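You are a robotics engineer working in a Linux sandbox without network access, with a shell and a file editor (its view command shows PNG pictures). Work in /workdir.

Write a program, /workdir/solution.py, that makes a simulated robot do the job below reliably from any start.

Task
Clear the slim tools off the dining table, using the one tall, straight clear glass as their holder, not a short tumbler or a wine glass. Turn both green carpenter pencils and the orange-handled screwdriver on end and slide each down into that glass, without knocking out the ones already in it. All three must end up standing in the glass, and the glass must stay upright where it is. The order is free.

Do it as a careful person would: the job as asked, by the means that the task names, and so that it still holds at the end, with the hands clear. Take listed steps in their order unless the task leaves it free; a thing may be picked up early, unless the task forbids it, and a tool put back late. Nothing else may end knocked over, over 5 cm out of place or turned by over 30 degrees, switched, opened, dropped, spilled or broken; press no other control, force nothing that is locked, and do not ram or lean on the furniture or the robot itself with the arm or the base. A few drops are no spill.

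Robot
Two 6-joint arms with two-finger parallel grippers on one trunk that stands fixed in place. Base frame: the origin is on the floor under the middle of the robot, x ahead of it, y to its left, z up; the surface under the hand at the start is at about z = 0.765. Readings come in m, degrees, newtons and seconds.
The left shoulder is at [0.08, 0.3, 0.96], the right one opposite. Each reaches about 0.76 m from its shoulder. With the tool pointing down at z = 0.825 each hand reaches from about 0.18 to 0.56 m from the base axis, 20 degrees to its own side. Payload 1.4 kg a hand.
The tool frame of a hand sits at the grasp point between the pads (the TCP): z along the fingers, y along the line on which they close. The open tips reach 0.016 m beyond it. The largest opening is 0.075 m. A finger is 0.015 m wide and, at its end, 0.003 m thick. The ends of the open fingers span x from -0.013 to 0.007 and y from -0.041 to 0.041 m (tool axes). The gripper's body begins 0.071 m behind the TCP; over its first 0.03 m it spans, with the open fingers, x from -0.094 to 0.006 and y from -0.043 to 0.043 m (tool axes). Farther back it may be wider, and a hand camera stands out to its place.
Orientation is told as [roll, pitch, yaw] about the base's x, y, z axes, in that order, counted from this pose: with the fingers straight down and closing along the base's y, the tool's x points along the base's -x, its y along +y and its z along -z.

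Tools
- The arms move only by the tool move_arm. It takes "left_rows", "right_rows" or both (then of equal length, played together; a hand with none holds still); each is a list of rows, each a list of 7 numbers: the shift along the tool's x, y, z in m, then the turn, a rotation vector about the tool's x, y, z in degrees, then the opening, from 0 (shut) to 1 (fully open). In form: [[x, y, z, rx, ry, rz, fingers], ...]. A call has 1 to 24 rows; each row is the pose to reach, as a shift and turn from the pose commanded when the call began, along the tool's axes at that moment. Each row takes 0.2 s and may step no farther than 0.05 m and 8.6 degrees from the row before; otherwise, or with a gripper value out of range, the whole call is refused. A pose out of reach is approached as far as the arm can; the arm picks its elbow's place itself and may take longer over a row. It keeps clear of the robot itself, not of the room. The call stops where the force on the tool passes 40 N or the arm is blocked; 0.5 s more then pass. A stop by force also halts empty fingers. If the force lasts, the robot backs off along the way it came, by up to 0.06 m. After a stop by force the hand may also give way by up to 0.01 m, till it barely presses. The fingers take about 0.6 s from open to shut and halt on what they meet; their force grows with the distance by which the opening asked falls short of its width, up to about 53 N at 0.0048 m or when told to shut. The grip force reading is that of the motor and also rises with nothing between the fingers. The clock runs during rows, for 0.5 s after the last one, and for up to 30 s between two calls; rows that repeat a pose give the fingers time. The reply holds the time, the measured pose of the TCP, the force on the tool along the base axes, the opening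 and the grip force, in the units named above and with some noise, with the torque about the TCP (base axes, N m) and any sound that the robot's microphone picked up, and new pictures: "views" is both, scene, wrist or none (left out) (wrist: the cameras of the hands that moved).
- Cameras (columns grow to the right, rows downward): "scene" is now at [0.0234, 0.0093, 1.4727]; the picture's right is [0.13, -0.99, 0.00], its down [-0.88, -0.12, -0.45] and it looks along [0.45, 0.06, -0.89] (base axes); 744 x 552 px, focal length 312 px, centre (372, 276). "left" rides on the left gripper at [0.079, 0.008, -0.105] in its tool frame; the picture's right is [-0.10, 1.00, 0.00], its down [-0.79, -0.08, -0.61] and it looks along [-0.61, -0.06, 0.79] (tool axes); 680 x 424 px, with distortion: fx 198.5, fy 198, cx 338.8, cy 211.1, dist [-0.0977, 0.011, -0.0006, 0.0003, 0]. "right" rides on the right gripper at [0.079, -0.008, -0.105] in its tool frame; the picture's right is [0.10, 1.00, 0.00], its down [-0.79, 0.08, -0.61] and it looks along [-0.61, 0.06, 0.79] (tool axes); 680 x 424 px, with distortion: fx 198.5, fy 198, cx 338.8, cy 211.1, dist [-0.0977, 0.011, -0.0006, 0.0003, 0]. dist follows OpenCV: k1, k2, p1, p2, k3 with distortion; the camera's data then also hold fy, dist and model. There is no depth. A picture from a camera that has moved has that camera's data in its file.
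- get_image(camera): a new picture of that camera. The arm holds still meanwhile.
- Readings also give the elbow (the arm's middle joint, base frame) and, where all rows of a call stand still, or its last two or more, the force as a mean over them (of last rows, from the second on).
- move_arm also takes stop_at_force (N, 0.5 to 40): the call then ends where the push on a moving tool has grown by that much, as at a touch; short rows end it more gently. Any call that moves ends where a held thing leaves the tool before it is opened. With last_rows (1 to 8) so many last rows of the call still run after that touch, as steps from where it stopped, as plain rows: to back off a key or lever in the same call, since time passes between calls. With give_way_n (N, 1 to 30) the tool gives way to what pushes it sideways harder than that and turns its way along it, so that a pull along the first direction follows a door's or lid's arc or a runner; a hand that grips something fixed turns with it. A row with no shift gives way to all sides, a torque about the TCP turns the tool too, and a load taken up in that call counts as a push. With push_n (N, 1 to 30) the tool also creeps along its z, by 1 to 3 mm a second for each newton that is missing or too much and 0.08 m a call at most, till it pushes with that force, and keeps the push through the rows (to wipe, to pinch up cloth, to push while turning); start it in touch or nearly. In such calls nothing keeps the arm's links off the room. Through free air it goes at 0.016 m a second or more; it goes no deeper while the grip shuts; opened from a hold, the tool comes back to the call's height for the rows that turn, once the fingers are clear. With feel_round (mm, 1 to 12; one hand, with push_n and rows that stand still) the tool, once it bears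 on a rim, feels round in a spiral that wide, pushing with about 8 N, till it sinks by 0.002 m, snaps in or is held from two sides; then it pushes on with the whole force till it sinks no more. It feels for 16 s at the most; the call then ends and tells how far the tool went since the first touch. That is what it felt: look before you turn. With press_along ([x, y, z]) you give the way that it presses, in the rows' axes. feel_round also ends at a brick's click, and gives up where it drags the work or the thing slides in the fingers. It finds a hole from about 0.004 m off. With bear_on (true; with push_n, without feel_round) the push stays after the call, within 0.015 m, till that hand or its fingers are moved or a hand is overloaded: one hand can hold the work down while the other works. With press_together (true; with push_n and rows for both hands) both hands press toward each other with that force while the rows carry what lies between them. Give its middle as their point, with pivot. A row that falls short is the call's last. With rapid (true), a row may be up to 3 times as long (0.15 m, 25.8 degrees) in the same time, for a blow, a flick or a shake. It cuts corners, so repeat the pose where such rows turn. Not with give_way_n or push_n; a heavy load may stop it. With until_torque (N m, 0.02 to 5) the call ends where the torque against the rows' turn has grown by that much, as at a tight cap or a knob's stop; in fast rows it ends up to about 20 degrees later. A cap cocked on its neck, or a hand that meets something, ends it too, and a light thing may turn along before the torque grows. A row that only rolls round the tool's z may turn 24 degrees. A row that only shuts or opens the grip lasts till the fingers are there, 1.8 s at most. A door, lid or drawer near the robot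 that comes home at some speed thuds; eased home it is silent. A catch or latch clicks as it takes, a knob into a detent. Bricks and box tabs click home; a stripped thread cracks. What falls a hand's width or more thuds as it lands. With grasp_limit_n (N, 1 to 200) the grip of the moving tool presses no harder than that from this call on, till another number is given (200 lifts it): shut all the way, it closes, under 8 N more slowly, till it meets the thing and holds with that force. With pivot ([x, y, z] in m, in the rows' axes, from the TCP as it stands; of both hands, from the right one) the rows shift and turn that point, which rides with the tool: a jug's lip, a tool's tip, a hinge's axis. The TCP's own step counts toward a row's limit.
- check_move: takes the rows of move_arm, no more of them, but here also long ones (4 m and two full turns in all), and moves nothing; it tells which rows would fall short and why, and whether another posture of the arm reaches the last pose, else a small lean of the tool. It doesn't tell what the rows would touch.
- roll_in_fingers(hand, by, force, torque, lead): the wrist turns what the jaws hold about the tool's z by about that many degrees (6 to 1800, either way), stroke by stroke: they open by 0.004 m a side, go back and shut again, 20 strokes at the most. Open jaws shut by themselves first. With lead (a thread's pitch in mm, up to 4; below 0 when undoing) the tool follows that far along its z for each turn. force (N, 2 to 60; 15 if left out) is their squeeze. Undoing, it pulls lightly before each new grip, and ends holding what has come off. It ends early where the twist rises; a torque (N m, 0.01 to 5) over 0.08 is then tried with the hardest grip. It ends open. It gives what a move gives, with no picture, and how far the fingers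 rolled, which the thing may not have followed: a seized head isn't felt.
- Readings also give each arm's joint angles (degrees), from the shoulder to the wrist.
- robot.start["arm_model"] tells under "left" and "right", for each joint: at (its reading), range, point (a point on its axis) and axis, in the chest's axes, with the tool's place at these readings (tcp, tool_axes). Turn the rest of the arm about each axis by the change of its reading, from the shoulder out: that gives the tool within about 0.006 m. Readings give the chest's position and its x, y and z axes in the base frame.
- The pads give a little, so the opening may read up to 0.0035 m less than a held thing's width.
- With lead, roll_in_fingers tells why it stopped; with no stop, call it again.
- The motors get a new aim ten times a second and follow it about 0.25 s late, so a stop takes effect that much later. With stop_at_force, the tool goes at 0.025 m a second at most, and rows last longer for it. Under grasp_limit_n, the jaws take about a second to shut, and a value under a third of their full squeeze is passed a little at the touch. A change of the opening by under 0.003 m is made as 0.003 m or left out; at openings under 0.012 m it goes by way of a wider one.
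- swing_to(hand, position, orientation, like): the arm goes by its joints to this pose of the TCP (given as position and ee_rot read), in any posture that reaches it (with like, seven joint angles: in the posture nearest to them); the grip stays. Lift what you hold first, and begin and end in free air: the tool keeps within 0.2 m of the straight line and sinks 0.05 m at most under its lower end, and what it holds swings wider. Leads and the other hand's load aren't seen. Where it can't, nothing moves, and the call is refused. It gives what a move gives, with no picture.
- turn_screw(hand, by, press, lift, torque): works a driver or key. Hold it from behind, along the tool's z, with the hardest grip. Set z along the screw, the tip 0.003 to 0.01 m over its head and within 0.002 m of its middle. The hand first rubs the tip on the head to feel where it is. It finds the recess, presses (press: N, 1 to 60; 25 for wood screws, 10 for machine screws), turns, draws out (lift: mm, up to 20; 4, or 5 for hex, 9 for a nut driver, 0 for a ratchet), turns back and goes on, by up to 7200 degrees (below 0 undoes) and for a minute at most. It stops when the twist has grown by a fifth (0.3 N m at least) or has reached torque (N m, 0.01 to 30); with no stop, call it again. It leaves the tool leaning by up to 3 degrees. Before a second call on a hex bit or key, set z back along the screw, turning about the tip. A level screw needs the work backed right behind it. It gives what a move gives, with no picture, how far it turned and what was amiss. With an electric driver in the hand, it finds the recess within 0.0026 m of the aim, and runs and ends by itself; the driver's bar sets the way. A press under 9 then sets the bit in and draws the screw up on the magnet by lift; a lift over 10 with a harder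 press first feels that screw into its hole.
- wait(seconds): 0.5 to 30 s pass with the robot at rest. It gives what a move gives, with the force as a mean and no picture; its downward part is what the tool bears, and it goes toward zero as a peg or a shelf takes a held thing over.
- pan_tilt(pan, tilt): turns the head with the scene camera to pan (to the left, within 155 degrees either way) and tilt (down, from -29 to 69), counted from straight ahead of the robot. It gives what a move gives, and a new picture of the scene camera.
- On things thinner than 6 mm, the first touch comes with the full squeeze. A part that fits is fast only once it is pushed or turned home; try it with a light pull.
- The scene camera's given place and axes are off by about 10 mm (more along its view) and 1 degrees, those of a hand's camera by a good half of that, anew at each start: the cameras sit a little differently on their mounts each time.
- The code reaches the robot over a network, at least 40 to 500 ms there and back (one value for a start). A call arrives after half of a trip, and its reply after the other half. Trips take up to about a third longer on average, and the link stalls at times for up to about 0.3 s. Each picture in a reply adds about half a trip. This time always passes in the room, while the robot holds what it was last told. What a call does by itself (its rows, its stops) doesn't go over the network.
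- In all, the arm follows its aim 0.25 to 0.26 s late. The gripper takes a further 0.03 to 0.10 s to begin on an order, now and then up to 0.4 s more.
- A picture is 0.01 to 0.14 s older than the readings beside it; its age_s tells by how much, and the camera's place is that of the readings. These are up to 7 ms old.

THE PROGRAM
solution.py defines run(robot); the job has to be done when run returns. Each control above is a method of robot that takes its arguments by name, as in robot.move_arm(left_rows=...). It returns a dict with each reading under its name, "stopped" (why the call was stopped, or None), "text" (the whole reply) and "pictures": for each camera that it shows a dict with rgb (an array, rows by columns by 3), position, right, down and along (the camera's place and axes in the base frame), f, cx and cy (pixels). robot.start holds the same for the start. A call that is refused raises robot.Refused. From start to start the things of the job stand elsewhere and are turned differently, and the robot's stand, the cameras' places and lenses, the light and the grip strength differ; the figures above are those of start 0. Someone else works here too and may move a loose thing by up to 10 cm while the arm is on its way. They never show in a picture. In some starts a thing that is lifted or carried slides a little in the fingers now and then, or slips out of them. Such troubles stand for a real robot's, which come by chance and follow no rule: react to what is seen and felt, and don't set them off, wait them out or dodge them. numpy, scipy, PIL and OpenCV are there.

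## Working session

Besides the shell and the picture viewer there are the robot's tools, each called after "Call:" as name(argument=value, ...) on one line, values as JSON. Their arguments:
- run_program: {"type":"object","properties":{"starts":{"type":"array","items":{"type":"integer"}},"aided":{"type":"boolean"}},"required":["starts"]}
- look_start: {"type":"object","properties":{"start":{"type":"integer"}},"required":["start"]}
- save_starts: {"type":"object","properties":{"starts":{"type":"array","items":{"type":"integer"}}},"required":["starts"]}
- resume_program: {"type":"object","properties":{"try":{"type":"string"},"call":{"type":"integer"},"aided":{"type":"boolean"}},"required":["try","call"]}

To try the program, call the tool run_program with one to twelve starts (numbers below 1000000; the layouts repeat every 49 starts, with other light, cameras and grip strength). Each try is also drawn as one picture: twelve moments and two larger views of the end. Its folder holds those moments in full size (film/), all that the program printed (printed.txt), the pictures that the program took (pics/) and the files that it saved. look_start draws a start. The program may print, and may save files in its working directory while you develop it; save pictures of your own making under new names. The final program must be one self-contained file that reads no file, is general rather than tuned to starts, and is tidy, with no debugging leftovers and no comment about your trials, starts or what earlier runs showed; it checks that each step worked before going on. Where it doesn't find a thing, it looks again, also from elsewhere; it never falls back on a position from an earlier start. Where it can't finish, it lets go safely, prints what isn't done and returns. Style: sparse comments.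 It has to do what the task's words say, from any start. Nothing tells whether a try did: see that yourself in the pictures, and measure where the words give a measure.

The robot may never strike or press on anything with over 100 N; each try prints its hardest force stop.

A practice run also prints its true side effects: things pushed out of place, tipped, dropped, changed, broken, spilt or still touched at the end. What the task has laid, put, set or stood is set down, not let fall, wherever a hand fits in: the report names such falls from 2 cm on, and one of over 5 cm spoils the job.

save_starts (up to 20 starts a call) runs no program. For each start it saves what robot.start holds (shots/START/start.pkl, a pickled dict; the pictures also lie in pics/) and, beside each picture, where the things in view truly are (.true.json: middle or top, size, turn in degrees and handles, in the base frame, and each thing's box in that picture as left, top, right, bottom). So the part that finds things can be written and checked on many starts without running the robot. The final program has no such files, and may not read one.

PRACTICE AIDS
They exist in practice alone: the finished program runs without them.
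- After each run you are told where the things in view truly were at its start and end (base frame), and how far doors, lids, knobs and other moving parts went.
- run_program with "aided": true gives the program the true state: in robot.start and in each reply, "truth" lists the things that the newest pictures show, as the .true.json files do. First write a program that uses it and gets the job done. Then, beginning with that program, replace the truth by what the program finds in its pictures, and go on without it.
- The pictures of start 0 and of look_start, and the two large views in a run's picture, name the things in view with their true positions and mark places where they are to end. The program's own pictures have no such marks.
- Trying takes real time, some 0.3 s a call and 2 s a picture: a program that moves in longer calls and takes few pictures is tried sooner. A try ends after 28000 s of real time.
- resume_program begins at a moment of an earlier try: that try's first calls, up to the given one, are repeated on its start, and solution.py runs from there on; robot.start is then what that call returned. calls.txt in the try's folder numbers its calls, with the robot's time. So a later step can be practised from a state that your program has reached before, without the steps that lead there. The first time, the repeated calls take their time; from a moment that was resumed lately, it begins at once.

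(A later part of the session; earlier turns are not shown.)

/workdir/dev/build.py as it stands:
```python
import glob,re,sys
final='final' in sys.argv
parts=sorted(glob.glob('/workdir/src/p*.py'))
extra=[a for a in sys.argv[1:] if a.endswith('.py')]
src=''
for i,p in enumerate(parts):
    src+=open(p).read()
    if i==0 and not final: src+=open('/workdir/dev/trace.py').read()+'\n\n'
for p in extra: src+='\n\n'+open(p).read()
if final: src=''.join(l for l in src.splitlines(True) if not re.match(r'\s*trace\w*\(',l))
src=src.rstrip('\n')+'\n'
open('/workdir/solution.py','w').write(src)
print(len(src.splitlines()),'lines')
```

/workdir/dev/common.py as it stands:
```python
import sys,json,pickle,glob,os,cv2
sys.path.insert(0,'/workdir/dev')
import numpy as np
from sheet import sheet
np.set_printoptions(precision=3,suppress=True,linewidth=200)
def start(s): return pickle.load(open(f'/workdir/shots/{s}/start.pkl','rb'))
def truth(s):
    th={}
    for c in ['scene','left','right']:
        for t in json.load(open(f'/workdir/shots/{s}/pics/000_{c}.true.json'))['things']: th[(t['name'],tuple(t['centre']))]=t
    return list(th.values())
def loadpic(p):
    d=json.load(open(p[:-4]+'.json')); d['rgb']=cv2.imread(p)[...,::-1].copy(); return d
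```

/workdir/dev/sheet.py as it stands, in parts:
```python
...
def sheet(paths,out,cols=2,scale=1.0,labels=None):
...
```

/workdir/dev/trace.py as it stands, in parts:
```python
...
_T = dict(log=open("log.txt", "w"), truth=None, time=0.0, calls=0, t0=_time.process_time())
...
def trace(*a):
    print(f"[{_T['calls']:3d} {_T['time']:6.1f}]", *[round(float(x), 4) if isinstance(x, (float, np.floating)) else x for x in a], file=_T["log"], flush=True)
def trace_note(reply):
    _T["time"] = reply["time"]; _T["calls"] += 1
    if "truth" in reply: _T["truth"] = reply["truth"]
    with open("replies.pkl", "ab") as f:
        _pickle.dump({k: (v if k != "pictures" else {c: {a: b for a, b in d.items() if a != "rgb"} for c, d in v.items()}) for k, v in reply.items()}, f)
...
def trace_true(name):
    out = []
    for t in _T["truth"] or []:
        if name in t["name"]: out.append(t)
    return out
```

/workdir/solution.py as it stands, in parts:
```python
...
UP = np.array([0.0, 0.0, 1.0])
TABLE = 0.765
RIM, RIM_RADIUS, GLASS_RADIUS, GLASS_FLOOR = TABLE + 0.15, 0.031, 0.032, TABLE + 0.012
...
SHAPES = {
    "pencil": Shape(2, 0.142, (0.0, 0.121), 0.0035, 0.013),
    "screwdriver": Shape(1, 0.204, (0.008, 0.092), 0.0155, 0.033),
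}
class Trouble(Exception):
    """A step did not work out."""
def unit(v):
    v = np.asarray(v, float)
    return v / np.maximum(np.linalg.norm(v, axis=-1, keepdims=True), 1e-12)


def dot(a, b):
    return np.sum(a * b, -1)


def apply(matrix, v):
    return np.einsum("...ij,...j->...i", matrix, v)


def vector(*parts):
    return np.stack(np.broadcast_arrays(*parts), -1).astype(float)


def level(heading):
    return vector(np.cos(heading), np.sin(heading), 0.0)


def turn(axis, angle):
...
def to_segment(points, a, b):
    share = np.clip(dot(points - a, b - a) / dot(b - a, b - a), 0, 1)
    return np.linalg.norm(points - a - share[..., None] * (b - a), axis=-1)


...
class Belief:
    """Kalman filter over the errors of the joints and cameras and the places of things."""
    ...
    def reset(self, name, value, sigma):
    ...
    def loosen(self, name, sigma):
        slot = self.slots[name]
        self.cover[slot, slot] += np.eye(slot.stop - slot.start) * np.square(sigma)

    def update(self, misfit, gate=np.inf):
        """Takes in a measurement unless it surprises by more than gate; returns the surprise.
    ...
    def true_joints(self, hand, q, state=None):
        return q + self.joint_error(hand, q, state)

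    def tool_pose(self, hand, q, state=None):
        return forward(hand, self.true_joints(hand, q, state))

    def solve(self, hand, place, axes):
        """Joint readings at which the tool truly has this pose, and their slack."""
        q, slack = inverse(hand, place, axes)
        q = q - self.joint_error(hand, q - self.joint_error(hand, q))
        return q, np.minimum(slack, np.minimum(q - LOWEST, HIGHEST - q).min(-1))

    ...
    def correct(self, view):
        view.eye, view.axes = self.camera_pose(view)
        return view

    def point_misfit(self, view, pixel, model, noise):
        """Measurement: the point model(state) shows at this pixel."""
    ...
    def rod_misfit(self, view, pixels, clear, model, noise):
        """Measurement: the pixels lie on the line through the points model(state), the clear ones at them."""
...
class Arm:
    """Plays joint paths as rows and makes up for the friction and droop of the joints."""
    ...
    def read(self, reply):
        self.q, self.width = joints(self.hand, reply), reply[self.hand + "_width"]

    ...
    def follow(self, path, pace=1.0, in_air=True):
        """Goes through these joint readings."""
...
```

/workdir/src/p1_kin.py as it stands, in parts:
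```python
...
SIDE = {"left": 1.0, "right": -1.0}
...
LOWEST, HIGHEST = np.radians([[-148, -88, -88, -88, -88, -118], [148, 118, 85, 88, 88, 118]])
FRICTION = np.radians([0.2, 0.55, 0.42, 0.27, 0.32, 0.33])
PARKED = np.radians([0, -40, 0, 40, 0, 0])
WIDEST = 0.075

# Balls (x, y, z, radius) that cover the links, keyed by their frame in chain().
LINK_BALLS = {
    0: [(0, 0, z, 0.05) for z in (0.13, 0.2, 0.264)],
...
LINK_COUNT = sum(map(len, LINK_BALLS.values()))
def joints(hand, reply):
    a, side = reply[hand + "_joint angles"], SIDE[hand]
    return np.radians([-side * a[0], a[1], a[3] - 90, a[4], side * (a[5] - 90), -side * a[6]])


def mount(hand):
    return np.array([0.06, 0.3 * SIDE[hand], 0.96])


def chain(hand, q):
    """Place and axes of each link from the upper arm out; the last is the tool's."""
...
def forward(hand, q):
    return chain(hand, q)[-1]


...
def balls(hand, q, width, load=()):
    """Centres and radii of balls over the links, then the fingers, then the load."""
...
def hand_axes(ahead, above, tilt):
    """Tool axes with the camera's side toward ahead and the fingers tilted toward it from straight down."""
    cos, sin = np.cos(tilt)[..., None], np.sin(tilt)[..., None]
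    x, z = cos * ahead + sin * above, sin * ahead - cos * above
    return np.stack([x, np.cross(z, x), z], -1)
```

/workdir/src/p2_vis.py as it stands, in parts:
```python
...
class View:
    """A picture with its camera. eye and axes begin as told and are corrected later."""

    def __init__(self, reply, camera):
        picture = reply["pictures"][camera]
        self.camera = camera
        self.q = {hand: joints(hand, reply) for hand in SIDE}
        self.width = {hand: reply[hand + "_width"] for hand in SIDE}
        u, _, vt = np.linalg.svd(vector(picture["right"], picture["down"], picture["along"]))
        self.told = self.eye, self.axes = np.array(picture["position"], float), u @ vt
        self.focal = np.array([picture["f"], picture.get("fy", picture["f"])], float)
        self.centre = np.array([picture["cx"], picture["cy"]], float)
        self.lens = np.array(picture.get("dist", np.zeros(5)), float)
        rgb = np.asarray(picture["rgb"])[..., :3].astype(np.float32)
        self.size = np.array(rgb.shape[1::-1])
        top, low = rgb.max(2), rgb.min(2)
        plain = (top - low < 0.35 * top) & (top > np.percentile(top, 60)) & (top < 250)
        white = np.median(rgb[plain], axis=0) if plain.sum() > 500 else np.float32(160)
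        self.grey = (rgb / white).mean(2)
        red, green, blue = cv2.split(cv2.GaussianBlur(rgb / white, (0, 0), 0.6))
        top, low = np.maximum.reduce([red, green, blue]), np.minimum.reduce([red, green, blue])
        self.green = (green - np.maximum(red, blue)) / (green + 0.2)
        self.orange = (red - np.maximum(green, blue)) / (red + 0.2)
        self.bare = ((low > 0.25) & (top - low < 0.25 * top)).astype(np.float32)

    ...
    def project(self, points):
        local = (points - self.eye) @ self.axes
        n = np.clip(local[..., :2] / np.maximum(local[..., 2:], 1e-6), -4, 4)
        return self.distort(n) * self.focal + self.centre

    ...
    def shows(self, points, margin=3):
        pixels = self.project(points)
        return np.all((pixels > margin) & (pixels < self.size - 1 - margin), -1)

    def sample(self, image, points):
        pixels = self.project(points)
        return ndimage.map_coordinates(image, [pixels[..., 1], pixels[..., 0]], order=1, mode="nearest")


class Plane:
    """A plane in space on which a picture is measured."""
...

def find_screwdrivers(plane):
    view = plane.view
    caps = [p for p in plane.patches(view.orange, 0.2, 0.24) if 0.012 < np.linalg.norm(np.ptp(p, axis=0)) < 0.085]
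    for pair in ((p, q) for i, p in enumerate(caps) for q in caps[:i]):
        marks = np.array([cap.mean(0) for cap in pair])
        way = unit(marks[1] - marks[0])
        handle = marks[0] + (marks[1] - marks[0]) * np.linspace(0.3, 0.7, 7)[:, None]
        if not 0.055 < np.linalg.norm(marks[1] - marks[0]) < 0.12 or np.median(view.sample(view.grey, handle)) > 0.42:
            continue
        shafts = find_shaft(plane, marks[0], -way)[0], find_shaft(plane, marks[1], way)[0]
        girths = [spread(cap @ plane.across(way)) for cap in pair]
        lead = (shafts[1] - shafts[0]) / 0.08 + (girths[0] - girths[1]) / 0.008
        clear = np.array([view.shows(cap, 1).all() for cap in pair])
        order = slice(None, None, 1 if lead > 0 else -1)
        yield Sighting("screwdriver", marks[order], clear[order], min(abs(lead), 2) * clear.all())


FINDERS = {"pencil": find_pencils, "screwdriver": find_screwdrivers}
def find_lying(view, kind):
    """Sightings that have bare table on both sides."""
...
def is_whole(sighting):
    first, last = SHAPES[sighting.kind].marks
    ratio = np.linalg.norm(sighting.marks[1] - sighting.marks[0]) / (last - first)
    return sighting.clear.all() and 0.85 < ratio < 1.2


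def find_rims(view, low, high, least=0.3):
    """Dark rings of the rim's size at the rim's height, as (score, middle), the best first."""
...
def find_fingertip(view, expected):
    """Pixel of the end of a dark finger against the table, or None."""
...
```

View /workdir/dev/a.png

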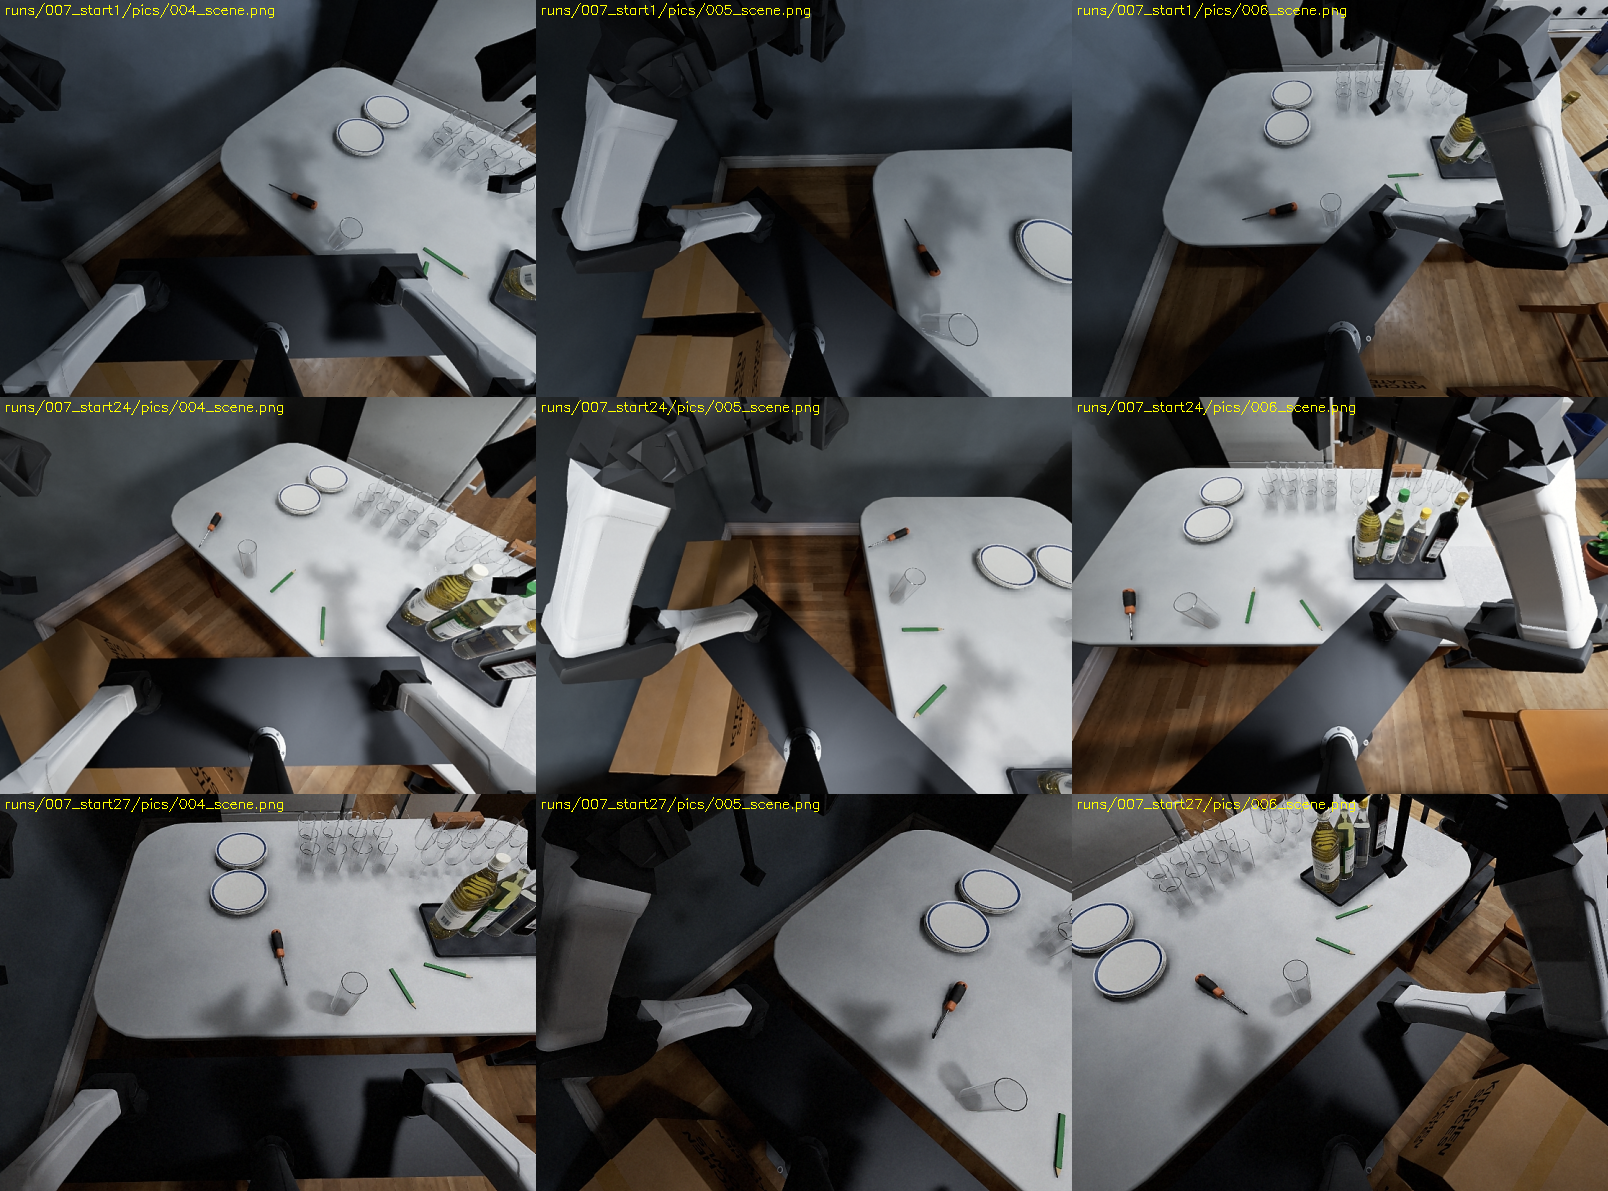

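```bash
cd /workdir/src && python3 - <<'E'
s=open('p2_vis.py').read()
s=s.replace('''    def __init__(self, reply, camera):
        picture = reply["pictures"][camera]
        self.camera = camera
        self.q = {hand: joints(hand, reply) for hand in SIDE}
        self.width = {hand: reply[hand + "_width"] for hand in SIDE}
''','''    def __init__(self, reply, camera, arms):
        picture = reply["pictures"][camera]
        self.camera = camera
        self.q = {hand: arm.q for hand, arm in arms.items()}
        self.width = {hand: arm.width for hand, arm in arms.items()}
''')
open('p2_vis.py','w').write(s)
s=open('p1_kin.py').read()
s=s.replace("PARKED = np.radians([0, -40, 0, 40, 0, 0])","PARKED = np.radians([0, -40, 0, 25, 0, 0])")
s=s.replace('''WIDEST = 0.075
''','''WIDEST = 0.075
CAMERA, GAZE = np.array([0.079, 0.0, -0.105]), np.array([-0.5, 0.0, 0.866])
PLATE_LOW, PLATE_HIGH = np.array([-0.07, -0.42, 0.83]), np.array([0.165, 0.42, 0.87])
''')
open('p1_kin.py','w').write(s)
s=open('../dev/trace.py').read()
s=s.replace('''_T["time"] = reply["time"];''','''_T["time"] = reply.get("time", _T["time"]);''')
open('../dev/trace.py','w').write(s)
E
cat > p4_room.py <<'E'
# Obstacles and paths

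def hidden(view, points, margin=0.01):
    """Which points the robot itself covers in this picture."""
    reach = np.linalg.norm(points - view.eye, axis=-1)
    rays = (points - view.eye) / reach[..., None]
    covered = np.zeros(reach.shape, bool)
    for hand in SIDE:
        if hand != view.camera:
            centres, radii = balls(hand, view.q[hand], view.width[hand])
            for centre, radius in zip([*centres, mount(hand)], [*radii, 0.06]):
                along = rays @ (centre - view.eye)
                miss = dot(centre - view.eye, centre - view.eye) - along ** 2
                covered |= (miss < (radius + margin) ** 2) & (along > 0) & (along < reach)
    share = (PLATE_HIGH[2] - view.eye[2]) / np.minimum(rays[..., 2], -1e-6)
    over = view.eye[:2] + share[..., None] * rays[..., :2]
    on_plate = np.all((over > PLATE_LOW[:2] - margin) & (over < PLATE_HIGH[:2] + margin), -1)
    return covered | on_plate & (share > 0) & (share < reach)


def behind_glass(view, points, glass, top=RIM):
    """Which points show within the outline of the glass."""
    axis = glass + np.linspace(TABLE, top, 12)[:, None] * UP - view.eye
    rays = unit(points - view.eye)[..., None, :]
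    return np.linalg.norm(np.cross(rays, axis), axis=-1).min(-1) < GLASS_RADIUS + 0.008


def crowding(gap, wanted, least):
    """Cost of having less room than wanted; endless under least."""
    return np.where(gap < least, np.inf, np.square(np.clip((wanted - gap) / (wanted - least), 0, None)))


class Room:
    """The table's outline and what stands on it, as upright prisms and lying rods."""

    CELL, CORNER = 0.005, np.array([-0.4, -1.1])

    def __init__(self, belief):
        self.belief = belief
        xs, ys = (self.CORNER[i] + self.CELL * np.arange(n) for i, n in enumerate((320, 440)))
        self.cells = vector(xs[:, None], ys[None], TABLE)
        plate = np.all((self.cells > PLATE_LOW - UP) & (self.cells < PLATE_HIGH), -1)
        self.fixed = [(self.distances(plate), PLATE_HIGH[2]), (self.distances(self.disc((-0.02, 0), 0.06)), 1.6),
                      (self.distances(self.disc(mount("left"), 0.045) | self.disc(mount("right"), 0.045)), 0.99)]
        self.prisms, self.inland, self.free = [], None, None
        self.glass, self.glass_top, self.rods = None, RIM, {}

    def disc(self, centre, radius):
        return np.linalg.norm(self.cells[..., :2] - np.asarray(centre)[:2], axis=-1) < radius

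    def distances(self, mask):
        return ndimage.distance_transform_edt(~mask) * self.CELL if mask.any() else np.ones(mask.shape)

    def lookup(self, field, points):
        index = (points[..., :2] - self.CORNER) / self.CELL
        return ndimage.map_coordinates(field, index.reshape(-1, 2).T, order=1, mode="nearest").reshape(index.shape[:-1])

    def morph(self, mask, operation, size):
        kernel = cv2.getStructuringElement(cv2.MORPH_ELLIPSE, (int(size / self.CELL) | 1,) * 2)
        return cv2.morphologyEx(mask.astype(np.uint8), operation, kernel) > 0

    def scan(self, views):
        """Finds the table as the hull of the largest bright plain area, and what covers it."""
        seen, bare, bright = np.zeros((3,) + self.cells.shape[:2])
        for view in views:
            shown = view.shows(self.cells) & ~hidden(view, self.cells, 0.02)
            plain = shown * view.sample(view.bare, self.cells)
            seen, bare = seen + shown, bare + plain
            bright += plain * (view.sample(view.grey, self.cells) > 0.5)
        labels, count = ndimage.label(self.morph(bright > 0.5 * seen, cv2.MORPH_OPEN, 0.03))
        if not count:
            raise Trouble("the table is not in sight")
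        corners = cv2.findNonZero((labels == np.bincount(labels[labels > 0]).argmax()).astype(np.uint8))
        table = cv2.fillConvexPoly(np.zeros(seen.shape, np.uint8), cv2.convexHull(corners), 1) > 0
        self.inland = self.distances(~table) - self.distances(table)
        self.seen, self.covered = seen > 0, (bare < 0.5 * seen) & (self.inland > 0.03)

    def furnish(self, view, tools, rims):
        """Broad dark areas count as bottles, other marks as plates; tools and the glass are left out."""
        covered = self.covered.copy()
        spots = self.cells[covered]
        own = np.zeros(len(spots), bool) if self.glass is None else behind_glass(view, spots, self.glass, self.glass_top)
        for a, b in tools:
            own |= to_segment(spots, a, b) < 0.045
        covered[covered] = ~own
        broad = self.morph(self.morph(covered, cv2.MORPH_OPEN, 0.035), cv2.MORPH_DILATE, 0.08) & covered
        tall = self.morph(broad, cv2.MORPH_CLOSE, 0.12)
        labels = ndimage.label(covered, np.ones((3, 3)))[0]
        low = covered & (np.bincount(labels.ravel())[labels] > 30)
        glasses = np.any([self.disc(rim, 0.04) for rim in rims] + [np.zeros_like(low)], 0)
        self.prisms = [(self.distances(tall), TABLE + 0.32), (self.distances(glasses), TABLE + 0.18),
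                       (self.distances(low), TABLE + 0.04)]
        self.free = np.minimum(self.inland, self.distances(tall | low | glasses | ~self.seen))

    def from_things(self, points, skip=()):
        z = points[..., 2]
        gaps = [np.hypot(self.lookup(field, points), np.maximum(z - top, 0)) for field, top in self.fixed + self.prisms]
        if self.glass is not None and "glass" not in skip:
            outside = np.linalg.norm(points[..., :2] - self.glass[:2], axis=-1) - GLASS_RADIUS
            gaps.append(np.hypot(np.maximum(outside, 0), np.maximum(z - self.glass_top, 0)))
        gaps += [to_segment(points, a, b) - radius for name, (a, b, radius) in self.rods.items() if name not in skip]
        return np.min(gaps, 0)

    def gaps(self, hand, q, width, load=(), skip=()):
        """Room around each ball of the arm: to the things and the parked other arm, and to the table."""
        centres, radii = balls(hand, self.belief.true_joints(hand, q), width, load)
        other = chain("left" if hand == "right" else "right", PARKED)
        parked = [to_segment(centres, other[i][0], other[j][0]) - 0.09 for i, j in ((0, 1), (1, 2), (2, 5))]
        return np.min([self.from_things(centres, skip), *parked], 0) - radii, centres[..., 2] - TABLE - radii

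    def route(self, hand, start, goal, width, load=()):
        """A smooth joint path that keeps its distance, found by bending a Bezier curve at random."""
        t = np.linspace(0, 1, 40)[:, None]
        basis = np.array([1, 4, 6, 4, 1]) * t ** np.arange(5) * (1 - t) ** np.arange(4, -1, -1)
        random = np.random.default_rng(0)
        best = np.linspace(start, goal, 5)
        for scale in (0.7, 0.7, 0.5, 0.5, 0.35, 0.25, 0.2, 0.15, 0.1, 0.1):
            knots = np.tile(best, (50, 1, 1))
            knots[1:, 1:4] += scale * random.random((49, 1, 1)) * (random.normal(size=(49, 3, 6)) * 0.6
                                                                    + random.normal(size=(49, 1, 6)))
            knots[1:8, 1:4, 1] = best[1:4, 1] - scale * np.linspace(0.2, 1.5, 7)[:, None]
            knots[:, 1:4] = np.clip(knots[:, 1:4], LOWEST + 0.06, HIGHEST - 0.06)
            paths = basis @ knots
            things, table = self.gaps(hand, paths, width, load)
            gap = np.minimum(things.min(-1), table.min(-1) + 0.01)
            places = forward(hand, paths)[0]
            steps = np.linalg.norm(np.diff(paths, axis=1), axis=-1) + 3 * np.linalg.norm(np.diff(places, axis=1), axis=-1)
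            toll = 1 + 12 * np.square(np.clip(1 - gap / 0.07, 0, None)) + 200 * np.clip(1 - gap / 0.02, 0, None)
            if len(load):
                toll += 30 * np.clip(0.08 - self.lookup(self.inland, places), 0, 0.1) + 3 * (places[..., 2] - TABLE)
            choice = np.argmin(dot(steps, toll[:, 1:] + toll[:, :-1]))
            best, path, gap = knots[choice], paths[choice], gap[choice]
        trace("   route", hand, "gap", gap.min(), "ends", gap[0], gap[-1])
        if gap.min() < min(0.01, gap[0] - 0.004, gap[-1] - 0.004):
            raise Trouble(f"no free path for the {hand} arm")
        return path


E
cat > p6_plan.py <<'E'
# Choice of grips

# at: where along the tool; side: +1 with the camera toward the tip; tilt: of the fingers toward the camera's side.
Grip = namedtuple("Grip", "at side tilt cost")
Plan = namedtuple("Plan", "cost hand grip target")
HOVER, OVER_RIM, STAND_OFF = 0.06, 0.03, 0.06
PAD = np.array([0.0, 0.0, 0.008])
HEADINGS = np.radians(np.arange(-180, 180, 7.5))
HEAD = np.array([0.02, 0.0, 1.47])


def grips(places, side, tilts, cost):
    return [Grip(at, side, np.radians(tilt), cost(at, tilt)) for at in places for tilt in tilts]


STANDING_GRIPS = {
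    "pencil": grips([0.011], 1, (28, 20, 10, 0), lambda at, tilt: (28 - tilt) / 15)
              + grips([0.116], -1, (28, 20), lambda at, tilt: 2 + (28 - tilt) / 10),
    "screwdriver": grips([0.045], 1, (25, 15, 5, -5), lambda at, tilt: (25 - tilt) / 30),
}
MOVING_GRIPS = {
    kind: [grip for side in (1, -1) for grip in
           grips(places, side, (20, 0, -20, -42), lambda at, tilt: abs(at - places[0]) / 0.04 + abs(tilt) / 60)]
    for kind, places in (("pencil", (0.065, 0.015, 0.105)), ("screwdriver", (0.055, 0.135, 0.175)))
}


def jaw_gap(kind):
    return SHAPES[kind].width + (0.022 if kind == "pencil" else 0.028)


def grip_pose(grip, butt, way, height=0.0):
    """Pose of the hand with its fingertips this high over the table."""
    reach = 0.016 * np.cos(grip.tilt) + 0.006 * abs(np.sin(grip.tilt))
    place = (butt + grip.at * way) * (1, 1, 0) + (TABLE + reach + height) * UP
    return place, hand_axes(grip.side * way, UP, np.array(grip.tilt))


class Hold:
    """Where a tool lies in the hand: butt and way in tool axes, from (slide, lift, shift, pivot, yaw)."""

    def __init__(self, kind, state):
        self.kind, self.state, self.shape = kind, state, SHAPES[kind]
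        slide, lift, shift, pivot, yaw = np.moveaxis(state, -1, 0)
        self.way = vector(np.cos(pivot) * np.cos(yaw), np.sin(yaw), np.sin(pivot) * np.cos(yaw))
        self.butt = PAD + vector(-lift * np.sin(pivot), shift, lift * np.cos(pivot)) - slide[..., None] * self.way

    @classmethod
    def of(cls, kind, butt, way, place, axes):
        butt, way = (butt - place) @ axes - PAD, way @ axes
        pivot = np.arctan2(way[2], way[0])
        return cls(kind, np.array([-butt @ way, butt @ (-np.sin(pivot), 0, np.cos(pivot)), 0, pivot, 0]))

    @classmethod
    def after(cls, kind, grip):
        butt, way = (TABLE + SHAPES[kind].height) * UP, level(0.0)
        return cls.of(kind, butt, way, *grip_pose(grip, butt, way))

    def point(self, along):
        return self.butt + along * self.way

    def load(self):
        return [(*self.point(along), self.shape.width / 2) for along in np.linspace(0, self.shape.length, 7)]

    def pose(self, along, place, way, across):
        """Pose of the hand that brings a point of the tool to place and the tool along way."""
        def frame(first, second):
            second = unit(second - dot(second, first)[..., None] * first)
            return np.stack(np.broadcast_arrays(first, second, np.cross(first, second)), -1)
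        axes = frame(way, across) @ frame(self.way, np.array([0.0, 1, 0])).T
        return place - apply(axes, self.point(along)), axes

    def upright(self, foot, heading, down=-UP):
        """Pose of the hand that has the tool on end, its lower end at foot."""
        tip_down = self.state[0] < self.shape.length / 2
        across = level(heading + np.pi / 2)
        return self.pose(self.shape.length * tip_down, foot, down if tip_down else -down, across)


def finger_edges(widths):
    """Points on the edges of both fingers, in tool axes."""
    outline = np.array([(0.006, -0.07), (0.006, 0.016), (-0.006, 0.016), (-0.042, -0.02), (-0.062, -0.04)])
    x, z = np.vstack([np.linspace(a, b, 20) for a, b in zip(outline, outline[1:])]).T
    thickness = 0.003 + 0.3 * (0.016 - z)
    return np.vstack([vector(x, side * (width / 2 + share * thickness), z)
                      for width in widths for side in (1, -1) for share in (0, 0.5, 1)])


def lowest_foot(hold, glass, spot, heading, down=-UP):
    """How low the tool's lower end can go before the fingers near the rim."""
    place, axes = hold.upright(spot, heading, down)
    edges = finger_edges([hold.shape.width, hold.shape.width + 0.009])
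    points = place[..., None, :] + edges @ np.swapaxes(axes, -1, -2)
    from_wall = np.abs(np.linalg.norm(points[..., :2] - glass[:2], axis=-1) - RIM_RADIUS)
    limits = np.where(from_wall < 0.004, RIM + 0.003 - points[..., 2], -1)
    return np.maximum(limits.max(-1), GLASS_FLOOR)


def reach_cost(slack):
    return crowding(slack, 0.25, 0.03)


class Planner:
    def __init__(self, belief, room):
        self.belief, self.room = belief, room

    def gripping(self, hand, kind, grip, butt, way, skip):
        """Cost of gripping tools that lie so, and the joint angles over them."""
        low, slack = self.belief.solve(hand, *grip_pose(grip, butt, way))
        high, more = self.belief.solve(hand, *grip_pose(grip, butt, way, HOVER))
        cost = 1.5 * reach_cost(np.minimum(slack, more + 0.03))
        able = np.isfinite(cost)
        if able.any():
            things, table = self.room.gaps(hand, np.array([low[able], high[able]]), jaw_gap(kind), skip=skip)
            gap = np.minimum(things.min((0, 2)), table[..., :LINK_COUNT].min((0, 2)) + 0.015)
            cost[able] += 4 * crowding(gap, 0.03, 0.004)
        return cost, high

    def standing(self, hand, hold, headings=HEADINGS):
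        """Cost of standing a held tool in the glass from each heading, and the joint angles over the rim."""
        glass, back = self.room.glass, STAND_OFF * level(headings)
        foot = lowest_foot(hold, glass, glass + 0.006 * level(0.0), np.zeros(1))[0]
        feet = [glass - back + (RIM + OVER_RIM) * UP] + [glass + 0 * back + z * UP for z in (RIM + OVER_RIM, foot)]
        q, slack = self.belief.solve(hand, *hold.upright(np.array(feet), headings))
        things, table = self.room.gaps(hand, q, hold.shape.width, skip=["glass"])
        cost = 1.5 * reach_cost(slack.min(0)) + 4 * crowding(np.minimum(things, table).min((0, 2)), 0.05, 0.01)
        centres, radii = balls(hand, q[1], hold.shape.width)
        for z in (RIM, RIM + 0.08):
            in_sight = (to_segment(centres, HEAD, glass + z * UP) - radii).min(-1)
            cost += 0.7 * np.clip(1 - in_sight / 0.04, 0, 1.5)
        return cost + 60 * max(foot - GLASS_FLOOR - 0.01, 0), q[0]

    def direct(self, kind, butts, ways, skip):
        """For tools that lie so: hand, grip and the cost of taking each straight to the glass."""
        for hand in SIDE:
            for grip in STANDING_GRIPS[kind]:
                standing, over_rim = self.standing(hand, Hold.after(kind, grip))
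                if np.isfinite(standing).any():
                    cost, high = self.gripping(hand, kind, grip, butts, ways, skip)
                    travel = 0.3 * np.abs(high[:, None] - over_rim).max(-1)
                    yield hand, grip, grip.cost + cost + (standing + travel).min(1)

    def plan(self, tool, butt, way, prefer=None):
        """The best way to go on with a tool: to the glass, or first to a better place on the table."""
        kind, skip = tool.kind, [tool.name]

        def best(plans):
            return min(plans + [Plan(np.inf, None, None, None)],
                       key=lambda p: p.cost + 0.5 * bool(prefer) * ((p.hand != prefer.hand) + (p.grip != prefer.grip))
                       if prefer else p.cost)

        plans = [Plan(cost[0], hand, grip, None) for hand, grip, cost in self.direct(kind, butt[None], way[None], skip)]
        if best(plans).cost < 4.5:
            return best(plans)
        butts, ways = self.free_places(kind, skip)
        later = np.min([cost for _, _, cost in self.direct(kind, butts, ways, skip)] + [np.full(len(ways), np.inf)], 0)
        later += 3 * np.linalg.norm(butts + ways * 0.06 - butt - way * 0.06, axis=1)
        good = np.argsort(later)[:400]
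        butts, ways, later = butts[good], ways[good], later[good]
        for hand in SIDE:
            for grip in MOVING_GRIPS[kind]:
                first, high = self.gripping(hand, kind, grip, butt[None], way[None], skip)
                if np.isfinite(first[0]) and len(good):
                    laying, there = self.gripping(hand, kind, grip, butts, ways, skip)
                    cost = 2 + grip.cost + first + laying + later + 0.3 * np.abs(there - high).max(-1)
                    plans.append(Plan(cost.min(), hand, grip, (butts[cost.argmin()], ways[cost.argmin()])))
        return best(plans)

    def free_places(self, kind, skip):
        """Butts and ways at which a tool would lie on bare table."""
        shape = SHAPES[kind]
        x, y, heading = np.meshgrid(np.arange(0.2, 0.65, 0.04), np.arange(-0.52, 0.53, 0.04), HEADINGS[::3])
        ways = level(heading.ravel())
        butts = vector(x.ravel(), y.ravel(), TABLE + shape.height) - ways * shape.length / 2
        points = butts[:, None] + np.linspace(0, shape.length, 6)[:, None] * ways[:, None]
        space = np.minimum(self.room.lookup(self.room.free, points), self.room.from_things(points, skip))
        return butts[space.min(1) > 0.055], ways[space.min(1) > 0.055]

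    def viewpoint(self, hand, start, target, distance):
        """Joint angles at which the hand's camera looks down on target, and their cost."""
        heading, tilt, lean = np.random.default_rng(0).uniform((-np.pi, -0.7, -0.6), (np.pi, 0.8, 0.6), (5000, 3)).T
        axes = hand_axes(level(heading), UP, tilt) @ turn(0, lean)
        gaze = axes @ GAZE
        q, slack = self.belief.solve(hand, target - distance * gaze - axes @ CAMERA, axes)
        q, gaze, slack = q[slack > 0.05], gaze[slack > 0.05], slack[slack > 0.05]
        if not len(q):
            return None, np.inf
        things, table = self.room.gaps(hand, q, WIDEST)
        cost = (4 * np.arccos(-gaze[:, 2]) + 0.5 * reach_cost(slack) + 0.15 * np.abs(q - start).max(-1)
                + 2 * crowding(np.minimum(things, table).min(-1), 0.06, 0.025))
        return q[cost.argmin()], cost.min()


E
cat > p7_job.py <<'E'
# The job

class Tool:
    """A tool on the table. Its state in the belief is the middle of its marks and its heading."""

    def __init__(self, kind, name):
        self.kind, self.name, self.shape, self.sure = kind, name, SHAPES[kind], 0.0

    def line(self, state):
        """Butt and way."""
        x, y, heading = np.moveaxis(state[self.name], -1, 0)
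        return vector(x, y, TABLE + self.shape.height) - np.mean(self.shape.marks) * level(heading), level(heading)

    def marks(self, state):
        butt, way = self.line(state)
        return [butt + along * way for along in self.shape.marks]

    def ends(self, state):
        butt, way = self.line(state)
        return butt, butt + self.shape.length * way


NOISE = {"pencil": (0.0006, 0.0012), "screwdriver": (0.0012, 0.003)}


class Job:
    def __init__(self, robot):
        self.robot = robot
        self.arms = {hand: Arm(robot, hand) for hand in SIDE}
        self.belief = Belief(robot.start)
        self.room = Room(self.belief)
        self.planner = Planner(self.belief, self.room)
        self.first_views = [View(robot.start, hand, self.arms) for hand in SIDE]
        self.tools, self.names = [], 0
        self.stowed = dict.fromkeys(SHAPES, 0)
        self.contents = np.zeros((0, 3))
        self.calibrated = set()
        self.pan = 0.0

    # Looking

    def picture(self, camera, pan=None):
        if pan is None:
            reply = self.robot.get_image(camera=camera)
        else:
            self.pan, reply = pan, self.robot.pan_tilt(pan=float(pan), tilt=62.0)
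        trace_note(reply)
        return self.belief.correct(View(reply, camera, self.arms))

    def head_picture(self, point):
        pan = np.clip(np.degrees(np.arctan2(point[1], point[0])), -80, 80)
        return self.picture("scene", pan if abs(pan - self.pan) > 25 else None)

    def notice(self, view):
        """Takes in a picture; returns the names of the things that it shows."""
        if view.camera in SIDE and view.width[view.camera] > 0.07:
            self.see_fingers(view)
        seen = {"glass"} if self.room.glass is not None and self.see_glass(view) else set()
        for kind in SHAPES:
            seen |= self.see_lying(self.belief.correct(view), kind)
        self.belief.correct(view)
        self.refresh()
        trace_belief(self, view.camera, seen)
        return seen

    def refresh(self):
        self.room.rods = {tool.name: (*tool.ends(self.belief), tool.shape.width / 2 - 0.007) for tool in self.tools}
        if self.room.glass is not None:
            self.room.glass = vector(*self.belief["glass"], 0)

    def see_fingers(self, view):
        hand = view.camera
        for side in (1, -1):
            def tip(state):
                place, axes = self.belief.tool_pose(hand, view.q[hand], state)
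                return place + axes @ (0.005, side * (view.width[hand] / 2 + 0.0015), 0.017)
            pixel = find_fingertip(view, self.belief.correct(view).project(tip(self.belief)))
            if pixel is not None:
                surprise = self.belief.update(self.belief.point_misfit(view, pixel, tip, 1.5), 12)
                trace("   fingertip", side, surprise)

    def see_glass(self, view, least=0.35):
        rim = vector(*self.belief["glass"], RIM)
        if unit(self.belief.correct(view).eye - rim)[2] < 0.35:
            return False
        rims = [(score, at) for score, at in find_rims(view, rim - 0.125, rim + 0.125, least) if view.shows(at)]

        def misfit(at):
            noise = np.hypot(0.6, 0.001 * view.focal[0] / np.linalg.norm(at - view.eye))
            return self.belief.point_misfit(view, view.project(at), lambda s: vector(*s["glass"].T, RIM), noise)

        for score, at in rims:
            surprise = self.belief.update(misfit(at), 20) if score > 0.7 * rims[0][0] else np.inf
            trace("   rim", view.camera, score, ((at - rim) * 1000).round(1), surprise)
            if surprise < 20:
                return True
        if rims and rims[0][0] > 0.5 and view.shows(rim) and not hidden(view, rim):
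            trace("   GLASS MOVED")
            self.belief.reset("glass", rims[0][1][:2], 0.1)
            self.belief.update(misfit(rims[0][1]))
            return True
        return False

    def see_lying(self, view, kind):
        sightings = [s for s in find_lying(view, kind) if self.may_lie(view, s)]
        tools = [tool for tool in self.tools if tool.kind == kind]

        def match(tool, sighting, gate):
            marks = tool.marks(self.belief)
            if to_segment(sighting.marks.mean(0), *marks) > 0.09:
                return np.inf
            agree = np.sign((sighting.marks[1] - sighting.marks[0]) @ (marks[1] - marks[0]) + 1e-12)
            order = slice(None, None, int(agree))
            surprise = self.belief.update(self.belief.rod_misfit(
                view, view.project(sighting.marks)[order], sighting.clear[order], tool.marks, NOISE[kind]), gate)
            if surprise < gate:
                tool.sure += agree * sighting.sure * 0.3 / np.linalg.norm(marks[0] - view.eye)
                if tool.sure < 0:
                    tool.sure *= -1
                    self.belief[tool.name][2] += np.pi
            return surprise + 4 * np.sum(~sighting.clear)

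        seen, used = set(), set()
        pairs = [(match(tool, s, 0), i, j) for i, tool in enumerate(tools) for j, s in enumerate(sightings)]
        for first, i, j in sorted(pairs):
            if tools[i].name not in seen and j not in used and first < 100 and match(tools[i], sightings[j], 25) < 25:
                seen.add(tools[i].name)
                used.add(j)
        trace("   lying", kind, [(s.marks.mean(0)[:2].round(3), is_whole(s), round(float(s.sure), 1)) for s in sightings], [(round(float(p), 1), i, j) for p, i, j in pairs if p < np.inf])
        for j, sighting in enumerate(sightings):
            middle, way = sighting.marks.mean(0), sighting.marks[1] - sighting.marks[0]
            if j in used or not is_whole(sighting):
                continue
            unseen = sorted((t for t in tools if t.name not in seen),
                            key=lambda t: np.linalg.norm(self.belief[t.name][:2] - middle[:2]))
            moved = unseen and np.linalg.norm(self.belief[unseen[0].name][:2] - middle[:2]) < 0.14
            if moved and (len(tools) + self.stowed[kind] >= SHAPES[kind].count or self.in_view(view, unseen[0])):
                tool = unseen[0]
            elif len(tools) < SHAPES[kind].count:
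                self.names += 1
                tool = Tool(kind, f"{kind} {self.names}")
                tools.append(tool)
                self.tools.append(tool)
            else:
                continue
            trace("   PLACED", tool.name, middle)
            tool.sure = 0.0
            self.belief.reset(tool.name, [*middle[:2], np.arctan2(way[1], way[0])], [0.1, 0.1, 0.5])
            match(tool, sighting, np.inf)
            seen.add(tool.name)
        return seen

    def may_lie(self, view, sighting):
        if self.room.lookup(self.room.inland, sighting.marks).min() < -0.06:
            return False
        in_glass = any(self.stowed.values()) and behind_glass(view, sighting.marks, self.room.glass, self.room.glass_top)
        return not np.all(in_glass) and self.room.lookup(self.room.prisms[0][0], sighting.marks).max() > 0.01

    def in_view(self, view, tool):
        marks = np.array(tool.marks(self.belief))
        return view.shows(marks).all() and not hidden(view, marks).any()

    def survey(self):
        """With the arms out of the way, maps the table and finds the tools that lie on it."""
        for arm in self.arms.values():
            self.park(arm)
        views = self.views = [self.picture("scene", pan) for pan in (40, -40, 0)]
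        self.room.scan(views)
        if not self.room.prisms:
            self.room.furnish(views[-1], [], [])
        seen = set().union(*(self.notice(view) for view in views[::-1]))
        self.tools = [t for t in self.tools if t.name in seen or not any(self.in_view(view, t) for view in views)]
        self.map_room()

    def map_room(self):
        views = [self.belief.correct(view) for view in self.views]
        self.room.scan(views)
        self.rims = []
        for score, at in find_rims(views[-1], (0.1, -0.8), (1.0, 0.8)):
            if self.room.lookup(self.room.inland, at) > -0.05 and not hidden(views[-1], at, 0):
                self.rims.append((score, at))
        glass = self.room.glass
        others = [at for score, at in self.rims if score > 0.4 and (glass is None or np.hypot(*(at - glass)[:2]) > 0.06)]
        self.room.furnish(views[-1], [tool.ends(self.belief) for tool in self.tools], others)
        self.refresh()
        trace_room(self)

    def find_glass(self):
        """The glass is a lone rim near the robot that has the right size from above, too."""
        def rank(rim):
            neighbours = sum(np.linalg.norm(at - rim[1]) < 0.14 for _, at in self.rims) - 1
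            return 0.2 * min(neighbours, 2) + np.linalg.norm(rim[1][:2]) - 0.6 * rim[0]

        pixels = [self.views[-1].project(at) for _, at in sorted(self.rims, key=rank)[:4]]
        for pixel in pixels:
            at = Plane(self.belief.correct(self.views[-1]), RIM * UP, UP).points(pixel)
            self.belief.reset("glass", at[:2], 0.1)
            self.room.glass = at * (1, 1, 0)
            self.see_glass(self.views[-1], 0.25)
            self.map_room()
            try:
                view = self.look_down(None, vector(*self.belief["glass"], RIM), 0.22)
            except Trouble:
                continue
            self.notice(view)
            rim = vector(*self.belief["glass"], RIM)
            if find_rims(view, rim - 0.01, rim + 0.01, 0.45):
                return
        raise Trouble("the tall glass was not found")

    def look_down(self, hand, target, distance):
        """A picture of target from above, by this hand or by the one that gets there best."""
        options = {h: self.planner.viewpoint(h, self.arms[h].q, target, distance) for h in ([hand] if hand else SIDE)}
        hand = min(options, key=lambda h: options[h][1])
        if not np.isfinite(options[hand][1]):
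            raise Trouble("no place to look from")
        self.travel(self.arms[hand], options[hand][0], WIDEST)
        return self.picture(hand)

    def calibrate(self, hand, point):
        """Two looks from above teach where this hand and its camera truly are."""
        if hand not in self.calibrated:
            self.calibrated.add(hand)
            for target, distance in ((point, 0.36), (vector(*self.belief["glass"], RIM), 0.24)):
                try:
                    self.notice(self.look_down(hand, target, distance))
                except Trouble as trouble:
                    trace("   no look", trouble)
                    continue
            self.map_room()

    def search(self):
        """Looks over the table with the hand cameras for tools that the head does not see."""
        for x, y in ((0.2, -0.52), (0.2, 0.52), (0.4, -0.3), (0.4, 0.3), (0.3, 0), (0.6, 0), (0.55, -0.5), (0.55, 0.5)):
            target = vector(x, y, TABLE)
            if self.room.lookup(self.room.inland, target) > -0.1:
                try:
                    self.notice(self.look_down(None, target, 0.36))
                except Trouble:
                    continue
                if not self.missing():
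                    break
        self.map_room()

    def missing(self):
        return [kind for kind, shape in SHAPES.items()
                if self.stowed[kind] + sum(tool.kind == kind for tool in self.tools) < shape.count]

    # Moving

    def park(self, arm):
        if np.abs(arm.q - PARKED).max() > 0.1:
            arm.follow(self.room.route(arm.hand, arm.q, PARKED, max(arm.width, arm.opening)))

    def travel(self, arm, goal, opening=None, load=()):
        for other in self.arms.values():
            if other is not arm:
                self.park(other)
        if opening is not None:
            arm.opening = opening
        arm.follow(self.room.route(arm.hand, arm.q, goal, max(arm.width, arm.opening), load))
        self.belief.loosen(arm.hand + " offset", 0.002)

    def pose(self, arm):
        return self.belief.tool_pose(arm.hand, arm.q)

    def glide(self, arm, place, axes=None, pace=0.7, in_air=True):
        """Moves the hand in a straight line; returns by how much it missed the place."""
        start, start_axes = self.pose(arm)
        swing = Rotation.from_matrix(start_axes.T @ (start_axes if axes is None else axes)).as_rotvec()
        share = np.linspace(0, 1, 9)[1:, None]
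        path, slack = self.belief.solve(arm.hand, start + share * (place - start),
                                        start_axes @ Rotation.from_rotvec(share * swing).as_matrix())
        if slack.min() < -0.05:
            raise Trouble(f"the {arm.hand} hand cannot reach there")
        arm.follow(path, pace, in_air)
        return self.pose(arm)[0] - place

    def withdraw(self, arm, shift):
        """Moves away by shift, or rises by the shoulder where that is out of reach."""
        place, axes = self.pose(arm)
        if self.belief.solve(arm.hand, place + shift, axes)[1] > 0.01:
            self.glide(arm, place + shift)
        else:
            reach = max(np.linalg.norm((place - mount(arm.hand))[:2]), 0.2)
            arm.follow([arm.q - np.eye(6)[1] * shift[2] / reach], 0.7)

    def touch_table(self, arm, place, axes):
        """Lowers the hand till it stays behind its aim, then eases off."""
        for depth in np.arange(0.003, 0.025, 0.003):
            miss = self.glide(arm, place - depth * UP, axes, 0.4, in_air=False)
            trace("   touch", depth, miss * 1000)
            if miss[2] > 0.003:
                return
        raise Trouble("the table was not felt")

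    # Handling

    def hold(self, kind, state=None):
        return Hold(kind, (state or self.belief)["hold"])

    def check_grip(self, arm, kind):
        if arm.width < 0.004:
            raise Trouble(f"the {kind} is not in the fingers")

    def approach(self, tool):
        """Brings a hand over the tool, looking on the way, and returns the plan that holds there."""
        plan = None
        for _ in range(8):
            plan = self.planner.plan(tool, *tool.line(self.belief), plan)
            trace("PLAN", tool.name, plan)
            if not np.isfinite(plan.cost):
                raise Trouble(f"no grip on the {tool.kind} is within reach")
            arm = self.arms[plan.hand]
            if plan.hand not in self.calibrated:
                self.calibrate(plan.hand, tool.marks(self.belief)[0])
                continue
            goal = self.belief.solve(arm.hand, *grip_pose(plan.grip, *tool.line(self.belief), HOVER))[0]
            if self.pose(arm)[0][2] > RIM + 0.1:
                path = self.room.route(arm.hand, arm.q, goal, WIDEST)
                high = np.nonzero(forward(arm.hand, path)[0][:, 2] > RIM + 0.09)[0]
                self.travel(arm, path[min(high.max(initial=0) + 1, len(path) - 1)], WIDEST)
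                self.notice(self.head_picture(tool.marks(self.belief)[0]))
                self.notice(self.picture(arm.hand))
                continue
            self.travel(arm, goal, jaw_gap(tool.kind))
            if tool.name not in self.notice(self.picture(arm.hand)):
                raise Trouble(f"the {tool.kind} is no longer where it was")
            place, axes = grip_pose(plan.grip, *tool.line(self.belief), HOVER)
            cost = self.planner.gripping(arm.hand, tool.kind, plan.grip,
                                         *(v[None] for v in tool.line(self.belief)), [tool.name])[0][0]
            here, here_axes = self.pose(arm)
            if np.isfinite(cost) and np.linalg.norm(place - here) < 0.02 and axes[:, 0] @ here_axes[:, 0] > 0.97:
                return plan
        raise Trouble(f"the hand did not get over the {tool.kind}")

    def pick(self, tool, plan):
        arm, kind = self.arms[plan.hand], tool.kind
        for _ in range(4):
            self.glide(arm, *grip_pose(plan.grip, *tool.line(self.belief), 0.018))
            seen = self.notice(self.picture(arm.hand))
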